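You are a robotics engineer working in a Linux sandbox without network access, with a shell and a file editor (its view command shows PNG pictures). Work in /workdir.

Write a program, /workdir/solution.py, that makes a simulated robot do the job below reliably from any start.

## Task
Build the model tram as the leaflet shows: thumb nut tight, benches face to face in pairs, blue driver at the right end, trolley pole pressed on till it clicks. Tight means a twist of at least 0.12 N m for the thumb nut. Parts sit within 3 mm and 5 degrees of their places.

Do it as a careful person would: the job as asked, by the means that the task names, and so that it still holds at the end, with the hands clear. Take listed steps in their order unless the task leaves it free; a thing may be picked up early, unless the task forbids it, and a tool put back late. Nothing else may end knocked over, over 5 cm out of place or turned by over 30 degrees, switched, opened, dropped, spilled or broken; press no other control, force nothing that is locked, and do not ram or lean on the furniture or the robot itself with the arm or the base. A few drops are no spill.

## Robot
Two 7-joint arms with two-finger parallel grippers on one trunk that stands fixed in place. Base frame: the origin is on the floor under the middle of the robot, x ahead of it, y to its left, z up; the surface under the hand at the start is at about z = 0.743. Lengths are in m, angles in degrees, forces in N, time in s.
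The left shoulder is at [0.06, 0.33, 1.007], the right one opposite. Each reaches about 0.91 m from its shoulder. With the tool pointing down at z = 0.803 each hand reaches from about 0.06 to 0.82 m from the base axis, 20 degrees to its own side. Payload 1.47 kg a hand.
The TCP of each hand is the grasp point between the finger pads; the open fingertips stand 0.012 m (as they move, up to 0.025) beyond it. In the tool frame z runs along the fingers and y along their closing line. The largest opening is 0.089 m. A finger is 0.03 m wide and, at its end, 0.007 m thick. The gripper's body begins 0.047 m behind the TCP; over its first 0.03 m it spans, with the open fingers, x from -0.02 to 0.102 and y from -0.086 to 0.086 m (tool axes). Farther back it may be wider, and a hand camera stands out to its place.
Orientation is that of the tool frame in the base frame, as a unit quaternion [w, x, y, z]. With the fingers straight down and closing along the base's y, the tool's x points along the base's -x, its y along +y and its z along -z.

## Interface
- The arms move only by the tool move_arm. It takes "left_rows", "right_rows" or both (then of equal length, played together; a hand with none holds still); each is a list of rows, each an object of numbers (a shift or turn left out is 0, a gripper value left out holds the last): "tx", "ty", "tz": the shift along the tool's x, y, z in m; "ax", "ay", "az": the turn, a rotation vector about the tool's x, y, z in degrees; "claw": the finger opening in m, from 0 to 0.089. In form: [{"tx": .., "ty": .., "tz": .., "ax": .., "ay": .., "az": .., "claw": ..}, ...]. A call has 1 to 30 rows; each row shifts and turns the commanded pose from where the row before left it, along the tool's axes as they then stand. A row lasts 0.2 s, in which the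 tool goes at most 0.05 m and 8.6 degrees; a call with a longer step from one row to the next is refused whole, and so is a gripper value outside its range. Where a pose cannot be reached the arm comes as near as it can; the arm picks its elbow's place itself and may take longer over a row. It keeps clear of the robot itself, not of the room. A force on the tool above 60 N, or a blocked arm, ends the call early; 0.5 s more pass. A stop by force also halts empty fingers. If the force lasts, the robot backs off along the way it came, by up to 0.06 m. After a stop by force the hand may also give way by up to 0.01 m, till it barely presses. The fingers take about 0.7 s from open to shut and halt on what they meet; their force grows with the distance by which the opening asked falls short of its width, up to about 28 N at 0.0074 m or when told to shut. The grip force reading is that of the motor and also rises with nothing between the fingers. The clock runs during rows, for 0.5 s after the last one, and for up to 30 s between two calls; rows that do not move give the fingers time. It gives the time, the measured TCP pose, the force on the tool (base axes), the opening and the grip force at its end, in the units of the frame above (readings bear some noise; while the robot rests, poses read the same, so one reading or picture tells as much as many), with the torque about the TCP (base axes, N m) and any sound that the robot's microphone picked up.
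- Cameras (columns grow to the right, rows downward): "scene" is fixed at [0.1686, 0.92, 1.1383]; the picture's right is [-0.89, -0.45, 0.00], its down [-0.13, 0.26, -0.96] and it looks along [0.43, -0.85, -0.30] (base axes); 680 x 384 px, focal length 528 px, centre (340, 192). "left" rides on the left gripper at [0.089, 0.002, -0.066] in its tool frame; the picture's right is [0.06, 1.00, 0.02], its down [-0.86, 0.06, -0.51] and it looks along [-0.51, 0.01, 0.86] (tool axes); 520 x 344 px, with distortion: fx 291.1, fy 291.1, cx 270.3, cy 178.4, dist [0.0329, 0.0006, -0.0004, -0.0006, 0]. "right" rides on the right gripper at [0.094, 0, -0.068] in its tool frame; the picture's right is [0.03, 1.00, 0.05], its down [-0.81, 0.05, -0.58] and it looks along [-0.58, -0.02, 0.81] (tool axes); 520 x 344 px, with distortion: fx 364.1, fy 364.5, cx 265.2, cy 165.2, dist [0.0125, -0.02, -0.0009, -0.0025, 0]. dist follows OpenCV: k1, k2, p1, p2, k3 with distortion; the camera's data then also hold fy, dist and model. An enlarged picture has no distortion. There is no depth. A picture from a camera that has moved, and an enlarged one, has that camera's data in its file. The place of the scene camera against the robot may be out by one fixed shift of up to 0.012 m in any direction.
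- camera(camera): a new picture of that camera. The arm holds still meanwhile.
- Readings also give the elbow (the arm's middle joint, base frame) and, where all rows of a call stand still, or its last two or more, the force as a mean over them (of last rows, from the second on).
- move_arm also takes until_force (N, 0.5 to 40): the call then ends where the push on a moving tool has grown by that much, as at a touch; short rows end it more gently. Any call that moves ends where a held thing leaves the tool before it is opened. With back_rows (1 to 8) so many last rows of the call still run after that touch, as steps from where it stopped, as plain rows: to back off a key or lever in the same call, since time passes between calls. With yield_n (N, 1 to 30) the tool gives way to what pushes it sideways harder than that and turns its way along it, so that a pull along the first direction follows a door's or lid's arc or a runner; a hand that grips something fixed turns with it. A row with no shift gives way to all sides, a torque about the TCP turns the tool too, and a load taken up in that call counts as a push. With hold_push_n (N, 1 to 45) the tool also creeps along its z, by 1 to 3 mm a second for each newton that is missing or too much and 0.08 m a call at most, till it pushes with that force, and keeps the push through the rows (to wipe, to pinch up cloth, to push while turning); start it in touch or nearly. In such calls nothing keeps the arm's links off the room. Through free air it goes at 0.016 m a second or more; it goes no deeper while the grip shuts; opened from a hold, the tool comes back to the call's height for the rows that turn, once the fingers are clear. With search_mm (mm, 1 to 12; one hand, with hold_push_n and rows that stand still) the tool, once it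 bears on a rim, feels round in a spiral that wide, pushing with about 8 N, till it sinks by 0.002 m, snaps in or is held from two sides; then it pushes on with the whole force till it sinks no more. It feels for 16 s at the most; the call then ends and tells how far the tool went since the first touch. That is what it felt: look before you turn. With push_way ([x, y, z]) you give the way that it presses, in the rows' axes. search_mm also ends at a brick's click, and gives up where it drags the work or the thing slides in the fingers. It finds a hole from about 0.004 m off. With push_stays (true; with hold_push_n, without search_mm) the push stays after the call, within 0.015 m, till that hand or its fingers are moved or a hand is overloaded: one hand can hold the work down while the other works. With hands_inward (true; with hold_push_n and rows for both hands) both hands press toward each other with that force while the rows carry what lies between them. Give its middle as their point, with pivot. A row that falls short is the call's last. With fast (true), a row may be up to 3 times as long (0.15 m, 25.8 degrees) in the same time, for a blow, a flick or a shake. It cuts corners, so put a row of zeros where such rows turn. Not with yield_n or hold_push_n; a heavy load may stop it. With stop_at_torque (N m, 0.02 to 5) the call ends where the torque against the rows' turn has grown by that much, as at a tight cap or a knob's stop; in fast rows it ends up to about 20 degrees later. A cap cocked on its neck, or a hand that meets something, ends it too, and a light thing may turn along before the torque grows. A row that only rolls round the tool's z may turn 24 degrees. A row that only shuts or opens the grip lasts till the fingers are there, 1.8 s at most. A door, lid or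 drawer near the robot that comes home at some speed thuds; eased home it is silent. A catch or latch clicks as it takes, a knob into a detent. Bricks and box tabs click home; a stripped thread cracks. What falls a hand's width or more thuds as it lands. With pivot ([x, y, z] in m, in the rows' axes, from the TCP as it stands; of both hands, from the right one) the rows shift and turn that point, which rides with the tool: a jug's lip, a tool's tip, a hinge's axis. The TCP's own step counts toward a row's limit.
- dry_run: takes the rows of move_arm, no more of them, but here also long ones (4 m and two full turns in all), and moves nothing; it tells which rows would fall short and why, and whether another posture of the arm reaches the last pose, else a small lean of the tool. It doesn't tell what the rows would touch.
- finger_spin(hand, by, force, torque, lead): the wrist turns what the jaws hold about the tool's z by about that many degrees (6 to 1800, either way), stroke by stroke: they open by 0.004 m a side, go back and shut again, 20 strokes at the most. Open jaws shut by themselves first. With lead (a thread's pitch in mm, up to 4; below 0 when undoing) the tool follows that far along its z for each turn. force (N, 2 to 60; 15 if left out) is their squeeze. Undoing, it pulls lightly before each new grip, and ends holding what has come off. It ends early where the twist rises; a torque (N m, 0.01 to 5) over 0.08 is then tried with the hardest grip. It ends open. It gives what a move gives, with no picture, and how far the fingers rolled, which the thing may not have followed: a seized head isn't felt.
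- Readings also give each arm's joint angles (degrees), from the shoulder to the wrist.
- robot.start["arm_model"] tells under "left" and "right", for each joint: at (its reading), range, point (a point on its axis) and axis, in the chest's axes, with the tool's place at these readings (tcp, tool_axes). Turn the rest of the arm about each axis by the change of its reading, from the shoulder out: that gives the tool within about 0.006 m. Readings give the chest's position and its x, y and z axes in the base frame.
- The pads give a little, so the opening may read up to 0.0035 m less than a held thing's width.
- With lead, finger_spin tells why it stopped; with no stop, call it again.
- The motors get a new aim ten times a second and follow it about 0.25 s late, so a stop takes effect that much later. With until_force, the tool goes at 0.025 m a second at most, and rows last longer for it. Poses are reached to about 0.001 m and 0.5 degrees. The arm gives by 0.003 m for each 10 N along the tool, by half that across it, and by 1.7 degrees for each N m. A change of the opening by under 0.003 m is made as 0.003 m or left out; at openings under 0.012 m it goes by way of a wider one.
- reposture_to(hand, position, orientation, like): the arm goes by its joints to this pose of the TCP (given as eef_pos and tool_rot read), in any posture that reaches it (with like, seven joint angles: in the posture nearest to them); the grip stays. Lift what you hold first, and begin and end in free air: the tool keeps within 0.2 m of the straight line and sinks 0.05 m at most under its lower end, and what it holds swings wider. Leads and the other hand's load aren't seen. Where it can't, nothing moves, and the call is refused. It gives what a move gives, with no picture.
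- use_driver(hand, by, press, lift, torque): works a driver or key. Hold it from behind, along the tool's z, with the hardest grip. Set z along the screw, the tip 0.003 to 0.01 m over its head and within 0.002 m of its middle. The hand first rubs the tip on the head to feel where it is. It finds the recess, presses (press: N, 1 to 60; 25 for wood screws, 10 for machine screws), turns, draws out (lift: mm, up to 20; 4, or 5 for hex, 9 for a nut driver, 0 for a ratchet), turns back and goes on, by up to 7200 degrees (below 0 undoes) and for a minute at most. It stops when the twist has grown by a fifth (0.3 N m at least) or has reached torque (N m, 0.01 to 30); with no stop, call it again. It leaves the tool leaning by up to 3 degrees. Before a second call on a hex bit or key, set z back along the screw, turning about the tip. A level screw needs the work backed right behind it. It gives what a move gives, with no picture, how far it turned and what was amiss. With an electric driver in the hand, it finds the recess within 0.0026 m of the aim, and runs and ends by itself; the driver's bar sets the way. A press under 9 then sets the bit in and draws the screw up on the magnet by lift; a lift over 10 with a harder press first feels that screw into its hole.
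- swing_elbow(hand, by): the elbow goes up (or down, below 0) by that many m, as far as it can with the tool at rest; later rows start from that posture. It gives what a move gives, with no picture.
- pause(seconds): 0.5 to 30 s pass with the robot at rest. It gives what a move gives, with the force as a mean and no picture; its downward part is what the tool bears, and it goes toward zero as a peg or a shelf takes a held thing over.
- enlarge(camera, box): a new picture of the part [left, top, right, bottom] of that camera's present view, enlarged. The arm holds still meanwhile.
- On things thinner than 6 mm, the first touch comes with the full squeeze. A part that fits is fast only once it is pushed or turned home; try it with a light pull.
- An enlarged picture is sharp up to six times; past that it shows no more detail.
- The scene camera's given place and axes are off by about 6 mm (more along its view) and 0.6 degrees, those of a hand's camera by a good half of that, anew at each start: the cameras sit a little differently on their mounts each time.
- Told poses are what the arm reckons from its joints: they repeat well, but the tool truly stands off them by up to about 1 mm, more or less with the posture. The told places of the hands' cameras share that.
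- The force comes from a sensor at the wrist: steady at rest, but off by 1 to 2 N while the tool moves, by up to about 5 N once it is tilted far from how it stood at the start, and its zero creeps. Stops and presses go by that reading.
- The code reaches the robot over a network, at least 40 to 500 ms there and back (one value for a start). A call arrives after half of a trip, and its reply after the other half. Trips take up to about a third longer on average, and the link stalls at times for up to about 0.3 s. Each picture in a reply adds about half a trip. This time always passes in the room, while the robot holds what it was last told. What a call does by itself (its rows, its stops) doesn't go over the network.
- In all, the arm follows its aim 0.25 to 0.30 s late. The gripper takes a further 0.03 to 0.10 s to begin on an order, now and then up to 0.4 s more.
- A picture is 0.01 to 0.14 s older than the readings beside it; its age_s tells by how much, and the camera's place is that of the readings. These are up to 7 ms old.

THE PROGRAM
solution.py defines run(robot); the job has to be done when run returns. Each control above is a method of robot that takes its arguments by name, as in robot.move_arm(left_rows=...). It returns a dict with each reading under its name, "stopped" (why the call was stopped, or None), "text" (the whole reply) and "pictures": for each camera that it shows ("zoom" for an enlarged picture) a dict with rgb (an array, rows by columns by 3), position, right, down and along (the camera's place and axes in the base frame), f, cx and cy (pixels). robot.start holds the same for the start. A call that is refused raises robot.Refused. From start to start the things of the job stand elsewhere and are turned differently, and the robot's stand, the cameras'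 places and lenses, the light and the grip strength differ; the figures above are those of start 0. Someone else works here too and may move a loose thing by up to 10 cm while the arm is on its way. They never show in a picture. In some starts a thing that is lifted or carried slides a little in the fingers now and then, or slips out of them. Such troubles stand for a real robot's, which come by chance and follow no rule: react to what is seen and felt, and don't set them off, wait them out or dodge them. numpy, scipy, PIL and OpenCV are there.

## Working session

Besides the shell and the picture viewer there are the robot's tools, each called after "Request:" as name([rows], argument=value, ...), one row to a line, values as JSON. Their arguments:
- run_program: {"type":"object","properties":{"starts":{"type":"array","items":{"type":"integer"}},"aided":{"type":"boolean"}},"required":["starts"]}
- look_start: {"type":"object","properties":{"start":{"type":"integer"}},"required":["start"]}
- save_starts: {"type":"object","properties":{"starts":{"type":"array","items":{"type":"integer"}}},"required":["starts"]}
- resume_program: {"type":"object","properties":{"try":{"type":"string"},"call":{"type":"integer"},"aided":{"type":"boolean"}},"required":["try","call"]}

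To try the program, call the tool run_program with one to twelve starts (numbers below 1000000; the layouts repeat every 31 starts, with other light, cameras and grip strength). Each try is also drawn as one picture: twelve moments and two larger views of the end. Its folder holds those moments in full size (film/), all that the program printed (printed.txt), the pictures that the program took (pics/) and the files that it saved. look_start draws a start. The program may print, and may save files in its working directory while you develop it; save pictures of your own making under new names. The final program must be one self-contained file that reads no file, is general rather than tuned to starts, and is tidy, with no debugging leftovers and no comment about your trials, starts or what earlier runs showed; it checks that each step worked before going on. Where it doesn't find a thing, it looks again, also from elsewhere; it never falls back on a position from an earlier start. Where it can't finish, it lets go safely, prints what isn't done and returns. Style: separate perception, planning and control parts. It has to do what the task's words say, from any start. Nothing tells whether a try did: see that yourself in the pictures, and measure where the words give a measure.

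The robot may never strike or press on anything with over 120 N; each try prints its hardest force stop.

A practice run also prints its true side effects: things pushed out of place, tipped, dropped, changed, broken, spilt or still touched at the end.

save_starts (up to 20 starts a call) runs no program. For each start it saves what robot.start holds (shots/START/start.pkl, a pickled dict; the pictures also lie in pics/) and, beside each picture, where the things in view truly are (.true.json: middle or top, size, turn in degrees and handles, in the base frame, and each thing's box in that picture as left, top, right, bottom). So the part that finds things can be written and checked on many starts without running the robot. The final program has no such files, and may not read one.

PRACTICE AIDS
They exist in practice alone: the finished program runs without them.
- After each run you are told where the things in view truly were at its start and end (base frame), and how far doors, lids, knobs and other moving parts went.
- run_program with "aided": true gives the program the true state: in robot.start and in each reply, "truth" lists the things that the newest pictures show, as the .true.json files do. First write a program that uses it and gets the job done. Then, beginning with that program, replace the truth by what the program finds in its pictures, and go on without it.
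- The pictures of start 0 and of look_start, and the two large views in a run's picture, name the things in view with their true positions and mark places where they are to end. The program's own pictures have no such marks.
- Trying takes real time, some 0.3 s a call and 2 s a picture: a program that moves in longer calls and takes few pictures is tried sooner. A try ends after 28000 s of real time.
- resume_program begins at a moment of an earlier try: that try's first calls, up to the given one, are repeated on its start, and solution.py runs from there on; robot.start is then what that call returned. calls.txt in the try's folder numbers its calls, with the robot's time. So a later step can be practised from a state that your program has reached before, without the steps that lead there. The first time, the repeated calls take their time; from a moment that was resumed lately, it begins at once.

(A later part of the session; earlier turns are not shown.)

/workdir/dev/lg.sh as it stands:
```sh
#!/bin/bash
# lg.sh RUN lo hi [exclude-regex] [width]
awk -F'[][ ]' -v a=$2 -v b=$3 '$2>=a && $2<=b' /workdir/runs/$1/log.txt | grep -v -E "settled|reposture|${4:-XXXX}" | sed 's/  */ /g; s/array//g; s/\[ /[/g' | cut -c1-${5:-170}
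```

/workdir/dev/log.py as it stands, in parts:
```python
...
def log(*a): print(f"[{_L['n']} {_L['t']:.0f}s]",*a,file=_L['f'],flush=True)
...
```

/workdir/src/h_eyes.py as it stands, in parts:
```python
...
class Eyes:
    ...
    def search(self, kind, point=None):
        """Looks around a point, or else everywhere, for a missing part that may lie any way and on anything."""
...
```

Request:
run_program(starts=[19,20,21,22,23,24,25,26,27,28,29,30], aided=true)

```text
start 19: the program ran to its end; ended at 1842 s after 1037 calls; force stops 0; side effects: none; picture: runs/045_start19/film.png
truly, at the start (base frame, m): cobbled plinth middle [0.715, 0.104, 0.769], turned -89.0 degrees; wheelset middle [0.487, -0.142, 0.748], turned -26.0 degrees; wheelset middle [0.463, -0.036, 0.748], turned -174.0 degrees; tram truck middle [0.661, 0.309, 0.75], turned 106.0 degrees; tram floor middle [0.498, 0.142, 0.741], turned -87.0 degrees; tram bench middle [0.411, -0.038, 0.752], turned -98.0 degrees; tram bench middle [0.43, 0.594, 0.752], turned 30.0 degrees; tram bench middle [0.466, 0.354, 0.752], turned -96.0 degrees; tram bench middle [0.518, -0.333, 0.752], turned -48.0 degrees; driver figure middle [0.711, -0.051, 0.757], turned -94.0 degrees; passenger figure middle [0.526, -0.108, 0.757], turned -60.0 degrees; tram side middle [0.551, 0.458, 0.769], turned -87.0 degrees; tram side middle [0.595, 0.461, 0.769], turned 93.0 degrees; tram cab middle [0.593, -0.103, 0.765], turned 93.0 degrees; tram cab middle [0.413, 0.09, 0.765], turned -160.0 degrees; tram roof middle [0.785, 0.512, 0.753], turned -27.0 degrees
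truly, at the end (base frame, m): cobbled plinth middle [0.544, 0.073, 0.769], turned -76.0 degrees; wheelset middle [0.537, 0.104, 0.765], turned 104.0 degrees; tram truck middle [0.545, 0.073, 0.774], turned -76.0 degrees; tram floor middle [0.545, 0.073, 0.785], turned 104.0 degrees; tram bench middle [0.558, 0.021, 0.799], turned 104.0 degrees; tram bench middle [0.55, 0.05, 0.799], turned -76.0 degrees; tram bench middle [0.532, 0.125, 0.799], turned -76.0 degrees; tram bench middle [0.539, 0.096, 0.799], turned 104.0 degrees; driver figure middle [0.563, 0.002, 0.804], turned 95.0 degrees; passenger figure middle [0.526, 0.144, 0.804], turned 41.0 degrees; tram side middle [0.525, 0.068, 0.812], turned -76.0 degrees; tram side middle [0.565, 0.078, 0.812], turned 104.0 degrees; tram cab middle [0.522, 0.166, 0.812], turned 104.0 degrees; tram cab middle [0.569, -0.019, 0.812], turned -76.0 degrees; tram roof middle [0.545, 0.073, 0.85], turned 104.0 degrees; destination box middle [0.522, 0.165, 0.851], turned -76.0 degrees
Setback: the bench slipped out of the fingers
Setback: the bench is not where it was
Setback: the driver slipped out of the fingers
The tram is built.

start 20: the program ran to its end; ended at 742 s after 408 calls; force stops 0; side effects: none; picture: runs/045_start20/film.png
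truly, at the start (base frame, m): cobbled plinth middle [0.673, 0.034, 0.764], turned -77.0 degrees; wheelset middle [0.476, -0.351, 0.743], turned -172.0 degrees; wheelset middle [0.438, 0.583, 0.743], turned -161.0 degrees; tram truck middle [0.407, 0.326, 0.745], turned 159.0 degrees; tram floor middle [0.459, 0.148, 0.736], turned -80.0 degrees; tram bench middle [0.477, -0.101, 0.746], turned 30.0 degrees; tram bench middle [0.419, -0.227, 0.746], turned 3.0 degrees; tram bench middle [0.637, -0.19, 0.746], turned 88.0 degrees; tram bench middle [0.563, -0.247, 0.746], turned 176.0 degrees; driver figure middle [0.63, -0.369, 0.752], turned 159.0 degrees; passenger figure middle [0.54, -0.101, 0.752], turned 1.0 degrees; tram side middle [0.495, 0.396, 0.764], turned -79.0 degrees; tram side middle [0.538, 0.404, 0.764], turned 101.0 degrees; tram cab middle [0.468, -0.024, 0.76], turned -81.0 degrees; tram cab middle [0.578, -0.177, 0.76], turned -157.0 degrees; tram roof middle [0.728, 0.415, 0.747], turned 102.0 degrees
truly, at the end (base frame, m): cobbled plinth middle [0.6, 0.039, 0.764], turned -76.0 degrees; wheelset middle [0.592, 0.07, 0.76], turned 104.0 degrees; wheelset middle [0.607, 0.008, 0.76], turned 104.0 degrees; tram truck middle [0.6, 0.04, 0.769], turned 104.0 degrees; tram floor middle [0.436, 0.203, 0.736], turned -79.0 degrees; tram bench middle [0.477, -0.101, 0.746], turned 30.0 degrees; tram bench middle [0.419, -0.227, 0.746], turned 3.0 degrees; tram bench middle [0.637, -0.19, 0.746], turned 88.0 degrees; tram bench middle [0.563, -0.247, 0.746], turned 176.0 degrees; driver figure middle [0.63, -0.369, 0.752], turned 159.0 degrees; passenger figure middle [0.722, -0.16, 0.752], turned -47.0 degrees; tram side middle [0.495, 0.396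, 0.764], turned -79.0 degrees; tram side middle [0.538, 0.404, 0.764], turned 101.0 degrees; tram cab middle [0.468, -0.024, 0.76], turned -81.0 degrees; tram cab middle [0.578, -0.177, 0.76], turned -157.0 degrees; tram roof middle [0.728, 0.415, 0.747], turned 102.0 degrees
Setback: the wheelset slipped out of the fingers
Setback: the truck slipped out of the fingers
Setback: the fingers did not close on the floor
Giving up: there is no way to get at the floor
Not done: floor, thumb nut, bench 1, bench 2, bench 3, bench 4, driver, passenger, near side, far side, right cab, left cab, roof, right destination box, left destination box, trolley pole, pressing the trolley pole on

start 21: the program ran to its end; ended at 2872 s after 1838 calls; force stops 0; side effects: none; picture: runs/045_start21/film.png
truly, at the start (base frame, m): cobbled plinth middle [0.68, -0.065, 0.775], turned 8.0 degrees; wheelset middle [0.53, -0.18, 0.754], turned 143.0 degrees; wheelset middle [0.634, 0.445, 0.754], turned -37.0 degrees; tram truck middle [0.676, 0.096, 0.756], turned -159.0 degrees; tram floor middle [0.502, 0.088, 0.747], turned -104.0 degrees; tram bench middle [0.492, -0.34, 0.757], turned -25.0 degrees; tram bench middle [0.583, -0.391, 0.757], turned 81.0 degrees; tram bench middle [0.51, -0.255, 0.757], turned 158.0 degrees; tram bench middle [0.422, -0.221, 0.757], turned -46.0 degrees; driver figure middle [0.454, -0.153, 0.763], turned 22.0 degrees; passenger figure middle [0.744, -0.337, 0.763], turned -61.0 degrees; tram side middle [0.56, 0.325, 0.775], turned -103.0 degrees; tram side middle [0.603, 0.316, 0.775], turned 77.0 degrees; tram cab middle [0.432, 0.057, 0.771], turned -10.0 degrees; tram cab middle [0.458, -0.083, 0.771], turned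 -111.0 degrees; tram roof middle [0.824, 0.379, 0.758], turned -134.0 degrees
truly, at the end (base frame, m): cobbled plinth middle [0.619, 0.035, 0.775], turned 82.0 degrees; wheelset middle [0.615, 0.003, 0.771], turned 82.0 degrees; wheelset middle [0.624, 0.067, 0.771], turned 82.0 degrees; tram truck middle [0.619, 0.035, 0.78], turned -98.0 degrees; tram floor middle [0.619, 0.035, 0.791], turned -98.0 degrees; tram bench middle [0.627, 0.088, 0.804], turned -98.0 degrees; tram bench middle [0.612, -0.018, 0.804], turned 82.0 degrees; tram bench middle [0.623, 0.059, 0.804], turned 82.0 degrees; tram side middle [0.64, 0.032, 0.818], turned 82.0 degrees; tram side middle [0.598, 0.038, 0.818], turned -98.0 degrees; tram cab middle [0.632, 0.13, 0.818], turned 82.0 degrees; tram cab middle [0.606, -0.059, 0.818], turned -98.0 degrees; tram roof middle [0.619, 0.035, 0.855], turned -98.0 degrees; destination box middle [0.606, -0.058, 0.856], turned 82.0 degrees; destination box middle [0.632, 0.128, 0.856], turned 82.0 degrees; trolley pole middle [0.797, -0.395, 0.75], turned 131.0 degrees
Setback: the driver slipped out of the fingers
Setback: the driver slipped out of the fingers
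Setback: the pole slipped out of the fingers
Setback: the fingers did not close on the pole
Setback: the fingers did not close on the pole
Setback: the fingers did not close on the pole
Setback: the fingers did not close on the pole
Setback: the fingers did not close on the pole
Setback: the fingers did not close on the pole
Setback: the pole lies a little differently
Setback: the fingers did not close on the pole
Setback: the fingers did not close on the pole
Setback: the fingers did not close on the pole
Setback: the fingers did not close on the pole
Setback: the fingers did not close on the pole
Setback: the fingers did not close on the pole
Setback: the fingers did not close on the pole
Setback: the pole lies a little differently
Setback: the fingers did not close on the pole
Setback: the fingers did not close on the pole
Setback: the fingers did not close on the pole
Setback: the fingers did not close on the pole
Setback: the fingers did not close on the pole
Setback: the fingers did not close on the pole
Setback: the pole lies a little differently
Setback: the fingers did not close on the pole
Setback: the fingers did not close on the pole
Setback: the fingers did not close on the pole
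Setback: the pole lies a little differently
Setback: the fingers did not close on the pole
Giving up: a step keeps failing
Not done: trolley pole, pressing the trolley pole on

start 22: the program ran to its end; ended at 1229 s after 726 calls; force stops 0; side effects: none; picture: runs/045_start22/film.png
truly, at the start (base frame, m): cobbled plinth middle [0.611, -0.007, 0.774], turned -87.0 degrees; wheelset middle [0.435, -0.266, 0.753], turned 176.0 degrees; wheelset middle [0.517, -0.348, 0.753], turned 170.0 degrees; tram truck middle [0.463, 0.143, 0.755], turned -69.0 degrees; tram floor middle [0.459, -0.08, 0.746], turned -82.0 degrees; tram bench middle [0.586, -0.405, 0.757], turned 14.0 degrees; tram bench middle [0.673, 0.152, 0.757], turned -160.0 degrees; tram bench middle [0.429, -0.394, 0.757], turned -77.0 degrees; tram bench middle [0.63, 0.435, 0.757], turned 61.0 degrees; driver figure middle [0.518, -0.301, 0.762], turned -29.0 degrees; passenger figure middle [0.551, -0.199, 0.762], turned -79.0 degrees; tram side middle [0.627, 0.314, 0.774], turned -69.0 degrees; tram side middle [0.668, 0.33, 0.774], turned 111.0 degrees; tram cab middle [0.747, -0.261, 0.77], turned -20.0 degrees; tram cab middle [0.734, -0.09, 0.77], turned 81.0 degrees; tram roof middle [0.769, 0.089, 0.758], turned -95.0 degrees
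truly, at the end (base frame, m): cobbled plinth middle [0.611, -0.011, 0.774], turned -88.0 degrees; tram truck middle [0.612, -0.011, 0.779], turned -89.0 degrees; tram floor middle [0.612, -0.011, 0.79], turned -89.0 degrees; tram bench middle [0.614, -0.065, 0.804], turned 91.0 degrees; tram bench middle [0.61, 0.043, 0.804], turned -89.0 degrees; tram bench middle [0.613, -0.035, 0.804], turned -89.0 degrees; tram bench middle [0.612, 0.013, 0.804], turned 91.0 degrees; driver figure middle [0.613, -0.084, 0.809], turned -118.0 degrees; passenger figure middle [0.533, -0.2, 0.748], turned -85.0 degrees; tram side middle [0.627, 0.314, 0.774], turned -69.0 degrees; tram side middle [0.668, 0.33, 0.774], turned 111.0 degrees; tram cab middle [0.747, -0.261, 0.77], turned -20.0 degrees; tram cab middle [0.734, -0.09, 0.77], turned 81.0 degrees; tram roof middle [0.769, 0.089, 0.758], turned -95.0 degrees; destination box middle [0.772, -0.056, 0.751], turned -57.0 degrees; destination box middle [0.616, -0.478, 0.751], turned 18.0 degrees
Setback: the left arm fell short
Setback: the bench slipped out of the fingers
Setback: the bench slipped out of the fingers
Setback: the driver slipped out of the fingers
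Giving up: there is no way to get at the passenger
Not done: passenger, near side, far side, right cab, left cab, roof, right destination box, left destination box, trolley pole, pressing the trolley pole on

start 23: the program ran to its end; ended at 3773 s after 2336 calls; force stops 1, the hardest at 60 N; side effects: none; picture: runs/045_start23/film.png
truly, at the start (base frame, m): cobbled plinth middle [0.642, 0.007, 0.778], turned 50.0 degrees; wheelset middle [0.777, -0.311, 0.757], turned -128.0 degrees; wheelset middle [0.675, 0.51, 0.757], turned 169.0 degrees; tram truck middle [0.525, 0.616, 0.759], turned 150.0 degrees; tram floor middle [0.469, 0.041, 0.75], turned -93.0 degrees; tram bench middle [0.404, -0.115, 0.761], turned -94.0 degrees; tram bench middle [0.392, -0.171, 0.761], turned 94.0 degrees; tram bench middle [0.442, -0.256, 0.761], turned -78.0 degrees; tram bench middle [0.398, 0.062, 0.761], turned 78.0 degrees; driver figure middle [0.505, -0.412, 0.766], turned 117.0 degrees; passenger figure middle [0.408, -0.343, 0.766], turned 5.0 degrees; tram side middle [0.562, 0.398, 0.778], turned -121.0 degrees; tram side middle [0.6, 0.376, 0.778], turned 59.0 degrees; tram cab middle [0.442, -0.19, 0.774], turned -32.0 degrees; tram cab middle [0.669, -0.151, 0.774], turned -88.0 degrees; tram roof middle [0.798, 0.407, 0.762], turned -124.0 degrees
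truly, at the end (base frame, m): cobbled plinth middle [0.577, 0.0, 0.778], turned 81.0 degrees; wheelset middle [0.582, 0.031, 0.774], turned 83.0 degrees; tram truck middle [0.577, -0.001, 0.783], turned 84.0 degrees; tram floor middle [0.577, -0.001, 0.794], turned -96.0 degrees; tram bench middle [0.58, 0.023, 0.808], turned 84.0 degrees; tram bench middle [0.583, 0.053, 0.808], turned -96.0 degrees; tram bench middle [0.575, -0.024, 0.808], turned -96.0 degrees; tram bench middle [0.572, -0.054, 0.808], turned 84.0 degrees; driver figure middle [0.584, 0.074, 0.813], turned -19.0 degrees; passenger figure middle [0.57, -0.075, 0.813], turned -82.0 degrees; tram side middle [0.557, 0.002, 0.821], turned -96.0 degrees; tram side middle [0.598, -0.002, 0.821], turned 84.0 degrees; tram cab middle [0.587, 0.094, 0.821], turned 84.0 degrees; tram cab middle [0.568, -0.096, 0.821], turned -96.0 degrees; tram roof middle [0.578, -0.001, 0.859], turned -96.0 degrees; destination box middle [0.588, 0.092, 0.86], turned 84.0 degrees
Setback: the wheelset slipped out of the fingers
Setback: the wheelset slipped out of the fingers
Setback: the nut lies a little differently
Setback: the driver does not go in
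Setback: the driver does not go in
Setback: the far side does not go in
Setback: the cab slipped out of the fingers
Setback: the roof slipped out of the fingers
Setback: the box is not where it was
Setback: the pole slipped out of the fingers
Setback: the fingers did not close on the pole
Setback: the pole is not where it was
Setback: the fingers did not close on the pole
Setback: the fingers did not close on the pole
Setback: the fingers met something on their way to the pole
Setback: the fingers met something on their way to the pole
Setback: the fingers met something on their way to the pole
Setback: the fingers met something on their way to the pole
Setback: the fingers met something on their way to the pole
Setback: the fingers met something on their way to the pole
Setback: the fingers did not close on the pole
Setback: the pole is not where it was
Setback: the fingers did not close on the pole
Setback: the fingers did not close on the pole
Setback: the fingers did not close on the pole
Setback: the fingers met something on their way to the pole
Setback: the fingers met something on their way to the pole
Setback: the fingers did not close on the pole
Setback: the fingers did not close on the pole
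Setback: the fingers met something on their way to the pole
Setback: the fingers did not close on the pole
Setback: the fingers did not close on the pole
Setback: the fingers did not close on the pole
Setback: the pole slipped out of the fingers
Setback: the fingers did not close on the pole
Setback: the fingers did not close on the pole
Setback: the fingers did not close on the pole
Setback: the pole is not where it was
Giving up: a step keeps failing
Not done: trolley pole, pressing the trolley pole on

start 24: the program ran to its end; ended at 2524 s after 1322 calls; force stops 0; side effects: none; picture: runs/045_start24/film.png
truly, at the start (base frame, m): cobbled plinth middle [0.692, 0.045, 0.763], turned -106.0 degrees; wheelset middle [0.729, -0.198, 0.742], turned 41.0 degrees; wheelset middle [0.598, -0.316, 0.742], turned 5.0 degrees; tram truck middle [0.534, 0.282, 0.744], turned -86.0 degrees; tram floor middle [0.488, 0.088, 0.735], turned -98.0 degrees; tram bench middle [0.509, -0.092, 0.745], turned 146.0 degrees; tram bench middle [0.633, -0.146, 0.745], turned -123.0 degrees; tram bench middle [0.623, 0.406, 0.745], turned -25.0 degrees; tram bench middle [0.528, -0.303, 0.745], turned 99.0 degrees; driver figure middle [0.676, -0.146, 0.751], turned -156.0 degrees; passenger figure middle [0.528, -0.148, 0.751], turned -81.0 degrees; tram side middle [0.609, 0.285, 0.763], turned -94.0 degrees; tram side middle [0.653, 0.282, 0.763], turned 86.0 degrees; tram cab middle [0.642, -0.391, 0.759], turned -95.0 degrees; tram cab middle [0.6, 0.111, 0.759], turned 4.0 degrees; tram roof middle [0.833, 0.367, 0.746], turned -55.0 degrees
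truly, at the end (base frame, m): cobbled plinth middle [0.62, 0.044, 0.763], turned -91.0 degrees; tram truck middle [0.621, 0.044, 0.768], turned 87.0 degrees; tram floor middle [0.621, 0.044, 0.779], turned -93.0 degrees; tram bench middle [0.624, 0.098, 0.792], turned -93.0 degrees; tram bench middle [0.619, 0.021, 0.792], turned -93.0 degrees; tram bench middle [0.618, -0.01, 0.792], turned 87.0 degrees; tram bench middle [0.623, 0.068, 0.792], turned 86.0 degrees; driver figure middle [0.617, -0.03, 0.797], turned 120.0 degrees; passenger figure middle [0.625, 0.118, 0.797], turned -4.0 degrees; tram side middle [0.6, 0.046, 0.806], turned -93.0 degrees; tram side middle [0.642, 0.043, 0.806], turned 87.0 degrees; tram cab middle [0.615, -0.051, 0.806], turned -93.0 degrees; tram cab middle [0.627, 0.139, 0.806], turned 87.0 degrees; tram roof middle [0.621, 0.044, 0.843], turned 87.0 degrees; destination box middle [0.616, -0.05, 0.844], turned -93.0 degrees; destination box middle [0.627, 0.139, 0.844], turned 87.0 degrees
Setback: the truck slipped out of the fingers
Setback: the floor slipped out of the fingers
Setback: the nut slipped out of the fingers
Setback: the bench slipped out of the fingers
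Setback: the side slipped out of the fingers
Setback: the box is not where it was
Setback: the box slipped out of the fingers
Setback: the pole slipped out of the fingers
The tram is built.

start 25: the program ran to its end; ended at 2323 s after 1428 calls; force stops 0; side effects: none; picture: runs/045_start25/film.png
truly, at the start (base frame, m): cobbled plinth middle [0.662, 0.074, 0.771], turned 50.0 degrees; wheelset middle [0.603, 0.482, 0.75], turned -115.0 degrees; wheelset middle [0.644, -0.113, 0.75], turned -90.0 degrees; tram truck middle [0.436, 0.28, 0.752], turned 113.0 degrees; tram floor middle [0.428, 0.036, 0.743], turned -110.0 degrees; tram bench middle [0.452, -0.162, 0.754], turned 167.0 degrees; tram bench middle [0.523, -0.173, 0.754], turned 35.0 degrees; tram bench middle [0.574, -0.113, 0.754], turned 58.0 degrees; tram bench middle [0.347, -0.41, 0.754], turned -77.0 degrees; driver figure middle [0.413, -0.314, 0.759], turned -69.0 degrees; passenger figure middle [0.396, -0.194, 0.759], turned -78.0 degrees; tram side middle [0.584, 0.335, 0.771], turned -109.0 degrees; tram side middle [0.626, 0.321, 0.771], turned 71.0 degrees; tram cab middle [0.494, -0.291, 0.767], turned 0.0 degrees; tram cab middle [0.4, -0.241, 0.767], turned -47.0 degrees; tram roof middle [0.732, 0.34, 0.755], turned -108.0 degrees
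truly, at the end (base frame, m): cobbled plinth middle [0.558, -0.004, 0.771], turned 78.0 degrees; wheelset middle [0.564, 0.027, 0.767], turned -101.0 degrees; wheelset middle [0.551, -0.035, 0.767], turned -101.0 degrees; tram truck middle [0.558, -0.004, 0.776], turned 79.0 degrees; tram floor middle [0.557, -0.004, 0.787], turned -101.0 degrees; tram bench middle [0.553, -0.027, 0.801], turned -101.0 degrees; tram bench middle [0.547, -0.057, 0.801], turned 79.0 degrees; tram bench middle [0.568, 0.049, 0.801], turned -101.0 degrees; tram bench middle [0.562, 0.019, 0.801], turned 79.0 degrees; driver figure middle [0.572, 0.068, 0.806], turned 0.0 degrees; passenger figure middle [0.543, -0.076, 0.806], turned 90.0 degrees; tram side middle [0.578, -0.008, 0.814], turned 79.0 degrees; tram side middle [0.537, 0.0, 0.814], turned -101.0 degrees; tram cab middle [0.539, -0.098, 0.814], turned -101.0 degrees; tram cab middle [0.576, 0.089, 0.814], turned 79.0 degrees; tram roof middle [0.557, -0.005, 0.852], turned 79.0 degrees
Setback: the nut slipped out of the fingers
Setback: the nut slipped out of the fingers
Setback: the nut slipped out of the fingers
Setback: the nut slipped out of the fingers
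Setback: the bench slipped out of the fingers
Setback: the roof slipped out of the fingers
Setback: the box slipped out of the fingers
Setback: the pole slipped out of the fingers
The tram is built.

start 26: the program ran to its end; ended at 1260 s after 702 calls; force stops 0; side effects: tram driver on the floor; picture: runs/045_start26/film.png
truly, at the start (base frame, m): cobbled plinth middle [0.619, -0.07, 0.777], turned 101.0 degrees; wheelset middle [0.42, -0.417, 0.756], turned -71.0 degrees; wheelset middle [0.507, -0.358, 0.756], turned -143.0 degrees; tram truck middle [0.454, 0.086, 0.758], turned -163.0 degrees; tram floor middle [0.495, -0.093, 0.749], turned -66.0 degrees; tram bench middle [0.417, -0.14, 0.76], turned -105.0 degrees; tram bench middle [0.431, -0.263, 0.76], turned -58.0 degrees; tram bench middle [0.559, 0.464, 0.76], turned 78.0 degrees; tram bench middle [0.375, 0.474, 0.76], turned -65.0 degrees; driver figure middle [0.557, -0.232, 0.765], turned -168.0 degrees; passenger figure middle [0.496, -0.26, 0.765], turned -129.0 degrees; tram side middle [0.503, 0.249, 0.777], turned -84.0 degrees; tram side middle [0.547, 0.254, 0.777], turned 96.0 degrees; tram cab middle [0.807, -0.343, 0.773], turned 26.0 degrees; tram cab middle [0.466, -0.308, 0.773], turned 93.0 degrees; tram roof middle [0.672, 0.389, 0.761], turned -5.0 degrees
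truly, at the end (base frame, m): cobbled plinth middle [0.619, -0.072, 0.777], turned 101.0 degrees; tram truck middle [0.62, -0.072, 0.782], turned 100.0 degrees; tram floor middle [0.62, -0.072, 0.793], turned -80.0 degrees; tram bench middle [0.61, -0.018, 0.807], turned -80.0 degrees; tram bench middle [0.63, -0.125, 0.807], turned 100.0 degrees; tram bench middle [0.616, -0.048, 0.807], turned 100.0 degrees; tram bench middle [0.625, -0.096, 0.807], turned -80.0 degrees; passenger figure middle [0.496, -0.26, 0.765], turned -129.0 degrees; tram side middle [0.503, 0.249, 0.777], turned -84.0 degrees; tram side middle [0.547, 0.254, 0.777], turned 96.0 degrees; tram cab middle [0.807, -0.343, 0.773], turned 26.0 degrees; tram cab middle [0.466, -0.308, 0.773], turned 93.0 degrees; tram roof middle [0.672, 0.389, 0.761], turned -5.0 degrees; destination box middle [0.491, -0.421, 0.754], turned -151.0 degrees; destination box middle [0.556, -0.343, 0.754], turned 33.0 degrees; thumb nut middle [0.619, -0.072, 0.804], turned 30.0 degrees
Setback: the floor slipped out of the fingers
Setback: the bench slipped out of the fingers
Setback: the driver slipped out of the fingers
Giving up: no driver can be found
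Not done: driver, passenger, near side, far side, right cab, left cab, roof, right destination box, left destination box, trolley pole, pressing the trolley pole on

start 27: the program ran to its end; ended at 821 s after 440 calls; force stops 0; side effects: tram wheels0 on the floor; picture: runs/045_start27/film.png
truly, at the start (base frame, m): cobbled plinth middle [0.677, 0.089, 0.778], turned 94.0 degrees; wheelset middle [0.536, 0.383, 0.757], turned 64.0 degrees; wheelset middle [0.637, -0.259, 0.757], turned 159.0 degrees; tram truck middle [0.492, 0.32, 0.759], turned 175.0 degrees; tram floor middle [0.509, 0.105, 0.75], turned 74.0 degrees; tram bench middle [0.549, -0.166, 0.761], turned 53.0 degrees; tram bench middle [0.6, -0.059, 0.761], turned -48.0 degrees; tram bench middle [0.646, 0.308, 0.761], turned -11.0 degrees; tram bench middle [0.547, -0.418, 0.761], turned -70.0 degrees; driver figure middle [0.64, -0.102, 0.766], turned 113.0 degrees; passenger figure middle [0.589, -0.202, 0.766], turned -176.0 degrees; tram side middle [0.598, 0.435, 0.778], turned -91.0 degrees; tram side middle [0.642, 0.435, 0.778], turned 89.0 degrees; tram cab middle [0.505, -0.323, 0.774], turned 97.0 degrees; tram cab middle [0.735, -0.085, 0.774], turned -30.0 degrees; tram roof middle [0.871, 0.404, 0.762], turned -23.0 degrees
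truly, at the end (base frame, m): cobbled plinth middle [0.52, 0.06, 0.778], turned 79.0 degrees; wheelset middle [0.48, 0.405, 0.018], turned 74.0 degrees; wheelset middle [0.514, 0.029, 0.774], turned -101.0 degrees; tram truck middle [0.492, 0.32, 0.759], turned 175.0 degrees; tram floor middle [0.68, 0.6, 0.75], turned 150.0 degrees; tram bench middle [0.549, -0.166, 0.761], turned 53.0 degrees; tram bench middle [0.6, -0.059, 0.761], turned -48.0 degrees; tram bench middle [0.646, 0.308, 0.761], turned -11.0 degrees; tram bench middle [0.547, -0.418, 0.761], turned -70.0 degrees; driver figure middle [0.64, -0.102, 0.766], turned 113.0 degrees; passenger figure middle [0.589, -0.202, 0.766], turned -176.0 degrees; tram side middle [0.598, 0.435, 0.778], turned -91.0 degrees; tram side middle [0.642, 0.435, 0.778], turned 89.0 degrees; tram cab middle [0.505, -0.323, 0.774], turned 97.0 degrees; tram cab middle [0.735, -0.085, 0.774], turned -30.0 degrees; tram roof middle [0.871, 0.404, 0.762], turned -23.0 degrees
Setback: the wheelset slipped out of the fingers
Giving up: no wheelset can be found
Not done: right wheelset, truck, floor, thumb nut, bench 1, bench 2, bench 3, bench 4, driver, passenger, near side, far side, right cab, left cab, roof, right destination box, left destination box, trolley pole, pressing the trolley pole on

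start 28: the program ran to its end; ended at 1863 s after 961 calls; force stops 0; side effects: none; picture: runs/045_start28/film.png
truly, at the start (base frame, m): cobbled plinth middle [0.678, 0.186, 0.773], turned 95.0 degrees; wheelset middle [0.526, 0.024, 0.752], turned -2.0 degrees; wheelset middle [0.596, 0.346, 0.752], turned -31.0 degrees; tram truck middle [0.428, 0.692, 0.754], turned 168.0 degrees; tram floor middle [0.456, 0.187, 0.745], turned -75.0 degrees; tram bench middle [0.565, 0.638, 0.756], turned 32.0 degrees; tram bench middle [0.674, 0.002, 0.756], turned 134.0 degrees; tram bench middle [0.593, -0.168, 0.756], turned -95.0 degrees; tram bench middle [0.641, -0.031, 0.756], turned -70.0 degrees; driver figure middle [0.663, -0.067, 0.761], turned -131.0 degrees; passenger figure middle [0.692, -0.298, 0.761], turned -42.0 degrees; tram side middle [0.53, 0.489, 0.773], turned -82.0 degrees; tram side middle [0.574, 0.494, 0.773], turned 98.0 degrees; tram cab middle [0.564, 0.11, 0.769], turned -87.0 degrees; tram cab middle [0.738, -0.04, 0.769], turned -92.0 degrees; tram roof middle [0.809, 0.523, 0.757], turned -74.0 degrees
truly, at the end (base frame, m): cobbled plinth middle [0.674, 0.189, 0.773], turned 96.0 degrees; wheelset middle [0.67, 0.221, 0.769], turned 96.0 degrees; wheelset middle [0.677, 0.157, 0.769], turned 96.0 degrees; tram truck middle [0.673, 0.189, 0.778], turned 96.0 degrees; tram floor middle [0.673, 0.189, 0.789], turned -84.0 degrees; tram bench middle [0.563, 0.429, 0.758], turned -69.0 degrees; tram bench middle [0.679, 0.135, 0.803], turned 96.0 degrees; tram bench middle [0.671, 0.212, 0.803], turned 96.0 degrees; tram bench middle [0.675, 0.165, 0.803], turned -84.0 degrees; driver figure middle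 [0.663, -0.067, 0.761], turned -131.0 degrees; passenger figure middle [0.692, -0.298, 0.761], turned -42.0 degrees; tram side middle [0.53, 0.489, 0.773], turned -82.0 degrees; tram side middle [0.574, 0.494, 0.773], turned 98.0 degrees; tram cab middle [0.564, 0.11, 0.769], turned -87.0 degrees; tram cab middle [0.738, -0.04, 0.769], turned -92.0 degrees; tram roof middle [0.809, 0.523, 0.757], turned -74.0 degrees
Setback: the wheelset slipped out of the fingers
Setback: the floor slipped out of the fingers
Setback: the nut lies a little differently
Setback: the bench slipped out of the fingers
Setback: the bench slipped out of the fingers
Setback: the bench slipped out of the fingers
Setback: the box slipped out of the fingers
Giving up: no bench can be found
Not done: bench 4, driver, passenger, near side, far side, right cab, left cab, roof, right destination box, left destination box, trolley pole, pressing the trolley pole on

start 29: the program ran to its end; ended at 2706 s after 1466 calls; force stops 0; side effects: none; picture: runs/045_start29/film.png
truly, at the start (base frame, m): cobbled plinth middle [0.736, 0.001, 0.768], turned 2.0 degrees; wheelset middle [0.564, -0.211, 0.747], turned 125.0 degrees; wheelset middle [0.703, 0.466, 0.747], turned 22.0 degrees; tram truck middle [0.526, 0.14, 0.749], turned 157.0 degrees; tram floor middle [0.497, -0.027, 0.74], turned 77.0 degrees; tram bench middle [0.757, -0.262, 0.751], turned -36.0 degrees; tram bench middle [0.688, -0.115, 0.751], turned 10.0 degrees; tram bench middle [0.542, -0.35, 0.751], turned 7.0 degrees; tram bench middle [0.5, -0.251, 0.751], turned 63.0 degrees; driver figure middle [0.684, 0.384, 0.756], turned -10.0 degrees; passenger figure middle [0.503, -0.176, 0.756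], turned 26.0 degrees; tram side middle [0.651, 0.179, 0.768], turned -69.0 degrees; tram side middle [0.692, 0.195, 0.768], turned 111.0 degrees; tram cab middle [0.824, -0.188, 0.764], turned 88.0 degrees; tram cab middle [0.6, -0.287, 0.764], turned -32.0 degrees; tram roof middle [0.921, 0.293, 0.752], turned 85.0 degrees
truly, at the end (base frame, m): cobbled plinth middle [0.659, -0.075, 0.768], turned -74.0 degrees; wheelset middle [0.65, -0.045, 0.764], turned 106.0 degrees; wheelset middle [0.668, -0.105, 0.764], turned 106.0 degrees; tram truck middle [0.659, -0.075, 0.773], turned 106.0 degrees; tram floor middle [0.659, -0.075, 0.784], turned -74.0 degrees; tram bench middle [0.666, -0.098, 0.798], turned -74.0 degrees; tram bench middle [0.644, -0.023, 0.798], turned -74.0 degrees; tram bench middle [0.674, -0.127, 0.798], turned 106.0 degrees; tram bench middle [0.652, -0.052, 0.798], turned 106.0 degrees; driver figure middle [0.68, -0.146, 0.803], turned 73.0 degrees; passenger figure middle [0.638, -0.005, 0.803], turned -98.0 degrees; tram side middle [0.679, -0.069, 0.811], turned 106.0 degrees; tram side middle [0.639, -0.081, 0.811], turned -74.0 degrees; tram cab middle [0.632, 0.016, 0.811], turned 107.0 degrees; tram cab middle [0.685, -0.167, 0.811], turned -74.0 degrees; tram roof middle [0.921, 0.293, 0.752], turned 85.0 degrees
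Setback: the wheelset slipped out of the fingers
Setback: the truck slipped out of the fingers
Setback: the bench slipped out of the fingers
Setback: the bench slipped out of the fingers
Setback: the passenger slipped out of the fingers
Setback: the side slipped out of the fingers
Setback: the near side does not go in
Setback: the side slipped out of the fingers
Setback: the cab slipped out of the fingers
Giving up: no roof can be found
Not done: roof, right destination box, left destination box, trolley pole, pressing the trolley pole on

start 30: the program ran to its end; ended at 826 s after 419 calls; force stops 0; side effects: none; picture: runs/045_start30/film.png
truly, at the start (base frame, m): cobbled plinth middle [0.704, 0.003, 0.769], turned 111.0 degrees; wheelset middle [0.695, -0.384, 0.748], turned -101.0 degrees; wheelset middle [0.594, -0.18, 0.748], turned -167.0 degrees; tram truck middle [0.489, 0.258, 0.75], turned 22.0 degrees; tram floor middle [0.551, 0.028, 0.741], turned -87.0 degrees; tram bench middle [0.632, 0.481, 0.751], turned -111.0 degrees; tram bench middle [0.51, -0.165, 0.751], turned -45.0 degrees; tram bench middle [0.664, -0.449, 0.751], turned -138.0 degrees; tram bench middle [0.526, -0.288, 0.751], turned 63.0 degrees; driver figure middle [0.472, -0.285, 0.757], turned 55.0 degrees; passenger figure middle [0.611, 0.213, 0.757], turned -102.0 degrees; tram side middle [0.597, 0.343, 0.769], turned -103.0 degrees; tram side middle [0.64, 0.333, 0.769], turned 77.0 degrees; tram cab middle [0.646, -0.168, 0.765], turned 180.0 degrees; tram cab middle [0.532, -0.212, 0.765], turned -174.0 degrees; tram roof middle [0.745, 0.293, 0.752], turned 90.0 degrees
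truly, at the end (base frame, m): cobbled plinth middle [0.581, 0.02, 0.769], turned 96.0 degrees; wheelset middle [0.579, 0.052, 0.765], turned 94.0 degrees; wheelset middle [0.585, -0.012, 0.765], turned -86.0 degrees; tram truck middle [0.582, 0.02, 0.774], turned -86.0 degrees; tram floor middle [0.488, -0.009, 0.741], turned -85.0 degrees; tram bench middle [0.632, 0.481, 0.751], turned -111.0 degrees; tram bench middle [0.51, -0.165, 0.751], turned -45.0 degrees; tram bench middle [0.664, -0.449, 0.751], turned -138.0 degrees; tram bench middle [0.526, -0.288, 0.751], turned 63.0 degrees; driver figure middle [0.472, -0.285, 0.757], turned 55.0 degrees; passenger figure middle [0.611, 0.213, 0.757], turned -102.0 degrees; tram side middle [0.597, 0.343, 0.769], turned -103.0 degrees; tram side middle [0.64, 0.333, 0.769], turned 77.0 degrees; tram cab middle [0.646, -0.168, 0.765], turned 180.0 degrees; tram cab middle [0.532, -0.212, 0.765], turned -174.0 degrees; tram roof middle [0.745, 0.293, 0.752], turned 90.0 degrees
Setback: the wheelset slipped out of the fingers
Setback: the floor slipped out of the fingers
Giving up: there is no way to get at the floor
Not done: floor, thumb nut, bench 1, bench 2, bench 3, bench 4, driver, passenger, near side, far side, right cab, left cab, roof, right destination box, left destination box, trolley pole, pressing the trolley pole on
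```

```bash
cd /workdir; for s in 20 30 22 26 27 28 29; do python3 dev/sl.py 045_start$s | tr -d '\n' | tail -c 700; echo; done; grep -c "held thing left" runs/045*/log.txt | tr '\n' ' '
```

```text
045_start20  |176 L:box-mv0 |194 R:passe-mv0 |215 L:plint-mv0 |235 R:wheel |261 L:wheel SLIP lost pin |298 L:wheel |323 L:truck DROP lost pin |356 L:truck |377 L:floor-mv0  [388] SETBACK the fingers did not close on the floor 1  [408] END real 645 cpu 101 elbow -0.4311
045_start30  |154 R:floor-mv0 |177 L:plint-mv15 |197 R:wheel |223 R:wheel DROP lost pin- pin- pin- pin |298 L:wheel-mv45 |319 L:wheel |344 L:truck |366 R:floor DROP lost pin  [419] END real 658 cpu 73 elbow -0.5239
045_start22  |145 R:wheel |169 R:wheel-mv0 |186 R:wheel |210 L:truck |234 L:floor |255 R:nut 6 p14 6 |348 L:bench  [354] SETBACK the left arm fell short 1 |369 L:bench DROP lost pin |409 L:bench |434 L:bench |458 R:bench |485 R:bench DROP lost pin |520 R:bench-ROUGH pin |552 R:bench-mv30 pin |584 R:bench |610 R:drive thud DROP lost pin |644 R:drive-mv1 |660 R:drive-mv60 pin |691 R:drive  [726] END real 1339 cpu 126 elbow -0.4509
045_start26  |148 R:wheel |171 R:wheel-mv0 |188 R:wheel |212 L:truck |240 L:floor DROP lost pin |275 L:floor |299 R:nut 6 p14 6 |392 R:bench |420 R:bench DROP lost pin |452 L:bench |480 L:bench |507 R:bench-mv31 pin |544 R:bench |569 R:drive DROP lost thud pin- pin-  [702] END real 1318 cpu 106 elbow -0.445
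045_start27  |153 L:floor-mv0 |171 L:plint-mv0 |188 R:wheel-mv0 |208 R:wheel |233 L:wheel-mv0 SLIP lost thud pin- pin- pin- pin- pin- pin- pin- pin-  [440] END real 651 cpu 91 elbow -0.456
045_start28  |154 L:wheel |179 L:wheel-mv0 DROP lost pin |211 L:wheel |235 L:truck |261 L:floor DROP lost pin |293 L:floor |316 L:nut  [321] SETBACK the nut lies a little differently 1 |321 L:nut 6 p14 6 |400 L:bench DROP lost pin- |444 L:bench-mv0 SLIP lost pin pin- |499 L:bench |526 R:bench-mv0 DROP lost pin- pin- pin- |604 R:bench-mv31 pin |637 L:bench pin- pin- pin |769 R:box-mv0 thud lost |792 R:bench-mv1 |811 R:bench-mv30 pin |841 L:bench  [961] END real 1711 cpu 197 elbow -0.4569
 R:wheel |342 R:truck DROP lost pin |380 R:truck |405 R:floor |428 R:nut 6 p14 6 |509 R:bench |541 R:bench SLIP lost pin |572 R:bench |597 R:bench thud DROP lost pin |629 R:bench-mv1 |646 R:bench-mv30 pin |675 R:bench |701 R:cab-mv0 |718 R:bench-mv30 pin |751 R:bench |777 L:drive-mv0 |796 R:drive 4 |831 R:passe thud DROP lost pin |862 R:passe-mv1 |879 R:passe-mv60 pin |912 R:passe 4 |957 L:side-mv0 DROP lost pin pin |1015 L:side-hand 4 4 4 4 4 4  [1092] SETBACK the near side does not go in 1 pin |1121 R:side thud lost pin pin |1171 L:side-mv0 |1192 R:side |1219 R:side-mv0 |1239 L:side-hand |1285 R:cab |1311 R:cab-mv15 DROP lost pin |1342 R:cab-hand  [1466] END real 2525 cpu 223 elbow -0.4581
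runs/045_start19/log.txt:0 runs/045_start20/log.txt:1 runs/045_start21/log.txt:3 runs/045_start22/log.txt:0 runs/045_start23/log.txt:3 runs/045_start24/log.txt:4 runs/045_start25/log.txt:4 runs/045_start26/log.txt:0 runs/045_start27/log.txt:1 runs/045_start28/log.txt:2 runs/045_start29/log.txt:2 runs/045_start30/log.txt:0 
```

```bash
cd /workdir/dev; ./lg.sh 045_start20 376 410; ./lg.sh 045_start30 365 420;  python3 rv.py 045_start20 383-402; cp v/a.png v/b.png;  python3 rv.py 045_start30 380-415
```

```text
[377 678s] fit _is_seated plinth q=0.84 n=301 [0.1 -0.81 0.13 0. 0. -0.05]
[377 678s] fit <genexpr> truck q=0.94 n=614 [0.61 0.62 -0.42 0. 0. 0.43]
[377 678s] fit <genexpr> truck q=0.94 n=610 [0.58 0.74 -0.63 0.16 0.08 0.43]
[377 678s] PLAN floor left floor [460. 150. 736.] cost 14.3 w58 lean 0 up [0. 0. 1.] [600. 600. 732.] [0. 0. 1.] to 0
[382 688s] fit _fit_or_forget floor q=0.86 n=525 [-1.3 -1.72 -0.2 -0. -0. -0.09]
[388 700s] SETBACK the fingers did not close on the floor 1
[397 712s] note stray [437. 204. 762.] 11 [0. 0. 1.]
[408 742s] END real 645 cpu 101 elbow -0.4311
[366 708s] fit _is_seated plinth q=0.84 n=337 [0.3 -0.45 -0.18 0. 0. 0.15]
[366 708s] fit <genexpr> truck q=0.90 n=621 [0.2 -0.07 -0.07 0. 0. -0.03]
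[366 708s] fit <genexpr> truck q=0.91 n=624 [0.15 0.06 -0.28 0.17 0.19 -0.06]
[366 708s] PLAN floor right floor [560. -400. 741.] cost 0.0 w58 lean 0 up [-0. -0. 1.] seat
[374 724s] fit _fit_or_forget floor q=0.85 n=877 [0.34 0.03 0. -0. 0. 0.02]
[378 733s] grasp 58.0/58 [-0.04 0. 0.2 0. 0.16 0. ] [-0.4 0.1 0.2]
[383 746s] DROPPED floor [521. 15. 820.] 30 32
[383 746s] SETBACK the floor slipped out of the fingers 1
[395 765s] note floor [488. -9. 741.] 95 [-0. 0. 1.]
[395 765s] note box [435. -36. 745.] 104 [-0. -0. 1.]
[411 798s] PIN floor [488. -9. 741.] 12 (([488., -9., 741.]), ([0., -0., 1.])) 0.84
[419 826s] END real 658 cpu 73 elbow -0.5239
```

View /workdir/dev/v/b.png

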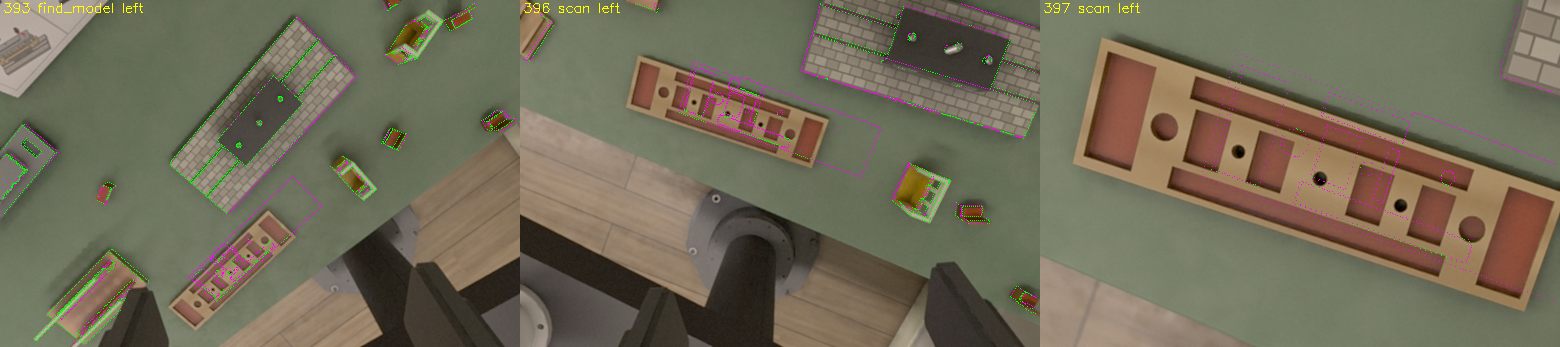

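```bash
cd /workdir/dev; ./lg.sh 045_start27 233 275 "note"| head -14; grep TABLE ../runs/045_start2[67]/log.txt | cut -c1-120; sed -n '240,252p' ../runs/045_start27/calls.txt | tr '\n' ';'; echo; ./lg.sh 045_start26 569 600 note | head; ./lg.sh 045_start22 600 730 "fit|felt|slipped in|HEIGHT" ; grep -B1 -A1 "held thing left" ../runs/04[35]*/log.txt | grep -o -E "start[0-9]+|\[[0-9]+ [0-9]+s\]|grasp|stopped in row [0-9]+|the [a-z]+ slipped" | tr '\n' ' ' | sed 's/slipped /\n/g' | sed -E 's/start[0-9]+ (\[[0-9]+ [0-9]+s\] (stopped|the))/\1/g' | cut -c1-110
```

```text
[233 425s] fit _is_seated plinth q=0.80 n=233 [0.21 0.27 -0.06 -0. 0. -0.03]
[233 425s] fit <genexpr> wheelset q=0.87 n=478 [-0.76 -0.16 0.4 -0. 0. 0.26]
[233 425s] fit <genexpr> wheelset q=0.87 n=477 [-0.73 -0.08 0.51 -0.3 -0.06 0.34]
[233 425s] PLAN right wheelset left wheelset [537. 384. 758.] cost 6.9 w21.8 lean 0 up [-0. -0. 1.] [720. 240. 758.] [0. 0. 1.] to 0
[240 439s] fit _fit_or_forget wheelset q=0.62 n=495 [0.28 -1.19 -0.24 -0. -0. -1.38]
[244 446s] grasp 21.6/21.8 [0.07 0. -0.03 0. -0.17 0. ] [-0.3 0.1 0.4]
[247 450s] < move_arm stopped in row 6 (left hand): the held thing left the tool; the commanded pose is now the measured one
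[247 450s] SETBACK the wheelset slipped out of the fingers 1
[248 452s] < move_arm heard: thud, thud
[266 482s] PIN wheelset [550. 372. 759.] 28 None 0.49
../runs/045_start26/log.txt:[49 80s] TABLE 1.5 [346.65  66.2 ] [   0.   -716.37] [760.07 592.62] [910.48 -28.04 887.5 ]
../runs/045_start26/log.txt:[96 153s] TABLE 1.5 [346.75  47.25] [   0.   -700.21] [760.91 606.74] [907.76 -28.11 890.65]
../runs/045_start27/log.txt:[52 88s] TABLE -3.0 [411.28 111.7 ] [   0.   -661.85] [760.79 648.73] [986.27  76.33 887.5 ]
../runs/045_start27/log.txt:[99 166s] TABLE -3.0 [407.86 114.52] [   0.   -657.49] [759.79 645.6 ] [988.17  75.57 891.41
240 439.0 s enlarge;241 441.0 s move_arm;242 443.4 s move_arm;243 445.1 s move_arm;244 446.3 s move_arm;245 448.0 s move_arm;246 448.3 s dry_run;247 450.1 s move_arm;248 452.2 s move_arm;249 452.6 s dry_run;250 456.7 s move_arm;251 457.0 s enlarge;252 458.2 s dry_run;
[569 1029s] fit _is_seated floor q=0.92 n=287 [-0.06 -1.32 0.09 -0. 0. 0.22]
[569 1029s] fit <genexpr> bench q=0.83 n=355 [-0.06 0.47 0.44 -0. 0. -0.61]
[569 1029s] fit <genexpr> bench q=0.84 n=357 [-0.12 0.78 0.9 -0.32 0.18 -0.76]
[569 1029s] PLAN driver right driver [556. -232. 766.] cost 0.0 w12 lean 0 up [0. -0. 1.] seat
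[573 1036s] fit _fit_or_forget driver q=0.88 n=306 [-0.14 0.33 -0.27 -0. 0. 0. ]
[577 1043s] grasp 12.1/12 [-0.19 0. -0.42 0. -0.05 0. ] [-1.1 0.5 0.6]
[581 1049s] DROPPED driver [577. -127. 843.] 7 15
[581 1049s] SETBACK the driver slipped out of the fingers 1
[582 1051s] < move_arm heard: thud, thud, thud, thud
[599 1076s] PIN driver [577. -127. 770.] 25 None 0.43
[610 1011s] PLAN driver right driver [518. -301. 762.] cost 0.0 w12 lean 0 up [0. -0. 1.] seat
[618 1023s] grasp 11.9/12 [-0.44 0. 0.8 0. 0.23 0. ] [-0.4 1.1 0.9]
[622 1030s] < move_arm heard: thud
[622 1030s] DROPPED driver [577. -162. 836.] 9 15
[622 1030s] SETBACK the driver slipped out of the fingers 1
[631 1041s] note stray [644. -202. 757.] 58 [0. 0. 1.]
[632 1041s] note stray [528. -202. 758.] 6 [0. 0. 1.]
[633 1041s] note stray [664. -350. 752.] 55 [0. 0. 1.]
[644 1059s] PIN driver [645. -197. 752.] 25 (([643., -202., 749.]), ([1. , 0. , 0.01])) 0.8
[644 1059s] note driver [643. -202. 749.] 59 [1. 0. 0.01]
[644 1059s] PLAN driver right driver [643. -202. 749.] cost 21.7 w39 lean 1 up [1. 0. 0.] [650. -223. 749.] [1. 0. 0.] to 0
[652 1078s] grasp 39.6/39 [0.41 0. -0.26 0. 0.1 0. ] [-0.3 1.2 0.7]
[658 1087s] note driver [640. -240. 749.] 60 [1. 0. 0.]
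[660 1090s] PLAN driver right driver [640. -240. 749.] cost 14.1 w12 lean 60 up [1. 0. 0.] [640. -240. 743.] [0. 0. 1.] to 30
[669 1107s] grasp 11.5/12 [-0.35 0. -0.15 0. -0.21 0. ] [-0.9 1.3 1.4]
[676 1120s] note driver [640. -240. 762.] -90 [0. 0. 1.]
[691 1144s] PIN driver [640. -240. 762.] 12 (([639., -240., 762.]), ([-0., 0., 1.])) 0.75
[691 1144s] PLAN driver right driver [639. -240. 762.] cost 0.0 w12 lean 0 up [-0. 0. 1.] seat
[699 1159s] grasp 11.9/12 [-0.56 0. 0.62 0. -0.32 0. ] [-0.6 1.4 0.9]
[726 1229s] END real 1339 cpu 126 elbow -0.4509
start15 [170 285s] grasp [173 288s] stopped in row 5 [173 288s] the plinth 
start15 [1036 1840s] grasp [1039 1846s] stopped in row 19 [1039 1846s] the box 
start16 [1128 1952s] [1130 1959s] stopped in row 30 [1130 1959s] the pole 
start17 [607 1003s] grasp [610 1006s] stopped in row 3 [610 1006s] the driver 
start20 [274 503s] grasp [277 506s] stopped in row 4 [277 506s] the wheelset 
start21 [569 893s] [570 895s] stopped in row 8 [570 895s] the driver 
start21 [973 1542s] grasp [976 1546s] stopped in row 6 [976 1546s] the pole 
start21 [1011 1600s] [1015 1607s] stopped in row 1 start21 [1015 1607s] grasp start23 [1124 1831s] grasp [1127
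start23 [2076 3363s] grasp [2079 3366s] stopped in row 4 [2079 3366s] the pole 
start23 [2144 3468s] [2148 3475s] stopped in row 1 start23 [2150 3477s] start24 [318 605s] grasp [321 610s] st
start24 [850 1632s] grasp [853 1635s] stopped in row 4 [853 1635s] the side 
start24 [1136 2165s] grasp [1139 2173s] stopped in row 23 [1139 2173s] the box 
start24 [1217 2325s] grasp [1218 2326s] stopped in row 4 [1218 2326s] the pole 
start25 [338 532s] grasp [341 536s] stopped in row 9 [341 536s] the nut 
start25 [386 615s] grasp [389 620s] stopped in row 17 [389 620s] the nut 
start25 [417 668s] grasp [421 677s] stopped in row 10 [421 677s] the nut 
start25 [1045 1691s] grasp [1048 1697s] stopped in row 22 [1048 1697s] the box 
start27 [244 446s] grasp [247 450s] stopped in row 6 [247 450s] the wheelset 
start28 [452 868s] grasp [455 873s] stopped in row 14 [455 873s] the bench 
start28 [777 1510s] grasp [781 1519s] stopped in row 5 [781 1519s] the box 
start29 [550 1000s] grasp [553 1004s] stopped in row 8 [553 1004s] the bench 
start29 [1131 2087s] grasp [1134 2091s] stopped in row 5 [1134 2091s] the side 
```

```bash
cd /workdir/dev; cat > t28.py <<'E'
import glob,re,numpy as np,collections
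out=collections.defaultdict(list)
num=lambda s:np.array([float(x) for x in re.findall(r'-?\d+\.?\d*',s)])
for f in sorted(glob.glob('/workdir/runs/04[3-9]*/log.txt')+glob.glob('/workdir/runs/0[5-9]*/log.txt')):
    L=open(f).read().splitlines(); plan=None
    for i,l in enumerate(L):
        if '] PLAN' in l: plan=num(re.search(r'\w \[([^\]]*)\] (skew|cost)',l)[1])
        m=re.search(r'SETBACK the (\w+) slipped',l)
        if m:
            k=m[1]; inj='DROPPED' in L[i-1]; p=num(L[i-1].split('[')[2].split(']')[0]) if inj else num(l.split(' at ')[1]) if ' at ' in l else plan
            row=re.search(r'row (\d+)',L[i-1]); r=None
            for l2 in L[i+1:]:
                if '] PLAN' in l2: break
                m2=re.search(rf'note {k} \[([^\]]*)\]',l2)
                if m2: r=num(m2[1])
            out[k].append(('' if inj else f'n{row and row[1]}:')+('LOST' if r is None else str(round(np.hypot(*(r-p)[:2])))))
for k,v in out.items(): print(k,' '.join(v))
E
python3 t28.py
```

```text
truck 32 34 12 19 14 33 16 12
bench 17 3 199 3 14 66 24 16 31 86 107 LOST n14:98 LOST n8:99 154
plinth n5:3
driver 91 28 24 n3:8 113 3 48 n8:35 77 LOST
side 19 43 55 38 n4:1 15 n5:43
cab 24 2 142 80 79
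box 15 n19:99 15 17 n23:319 n22:332 n5:201
pole n30:LOST n6:109 78 n4:37 n4:30 113
wheelset n4:2 25 24 n6:LOST 50 72 12
roof n4:0 48
floor n15:42 43 41 41
nut 26 33 n9:71 n17:47 n10:81
passenger 13
```

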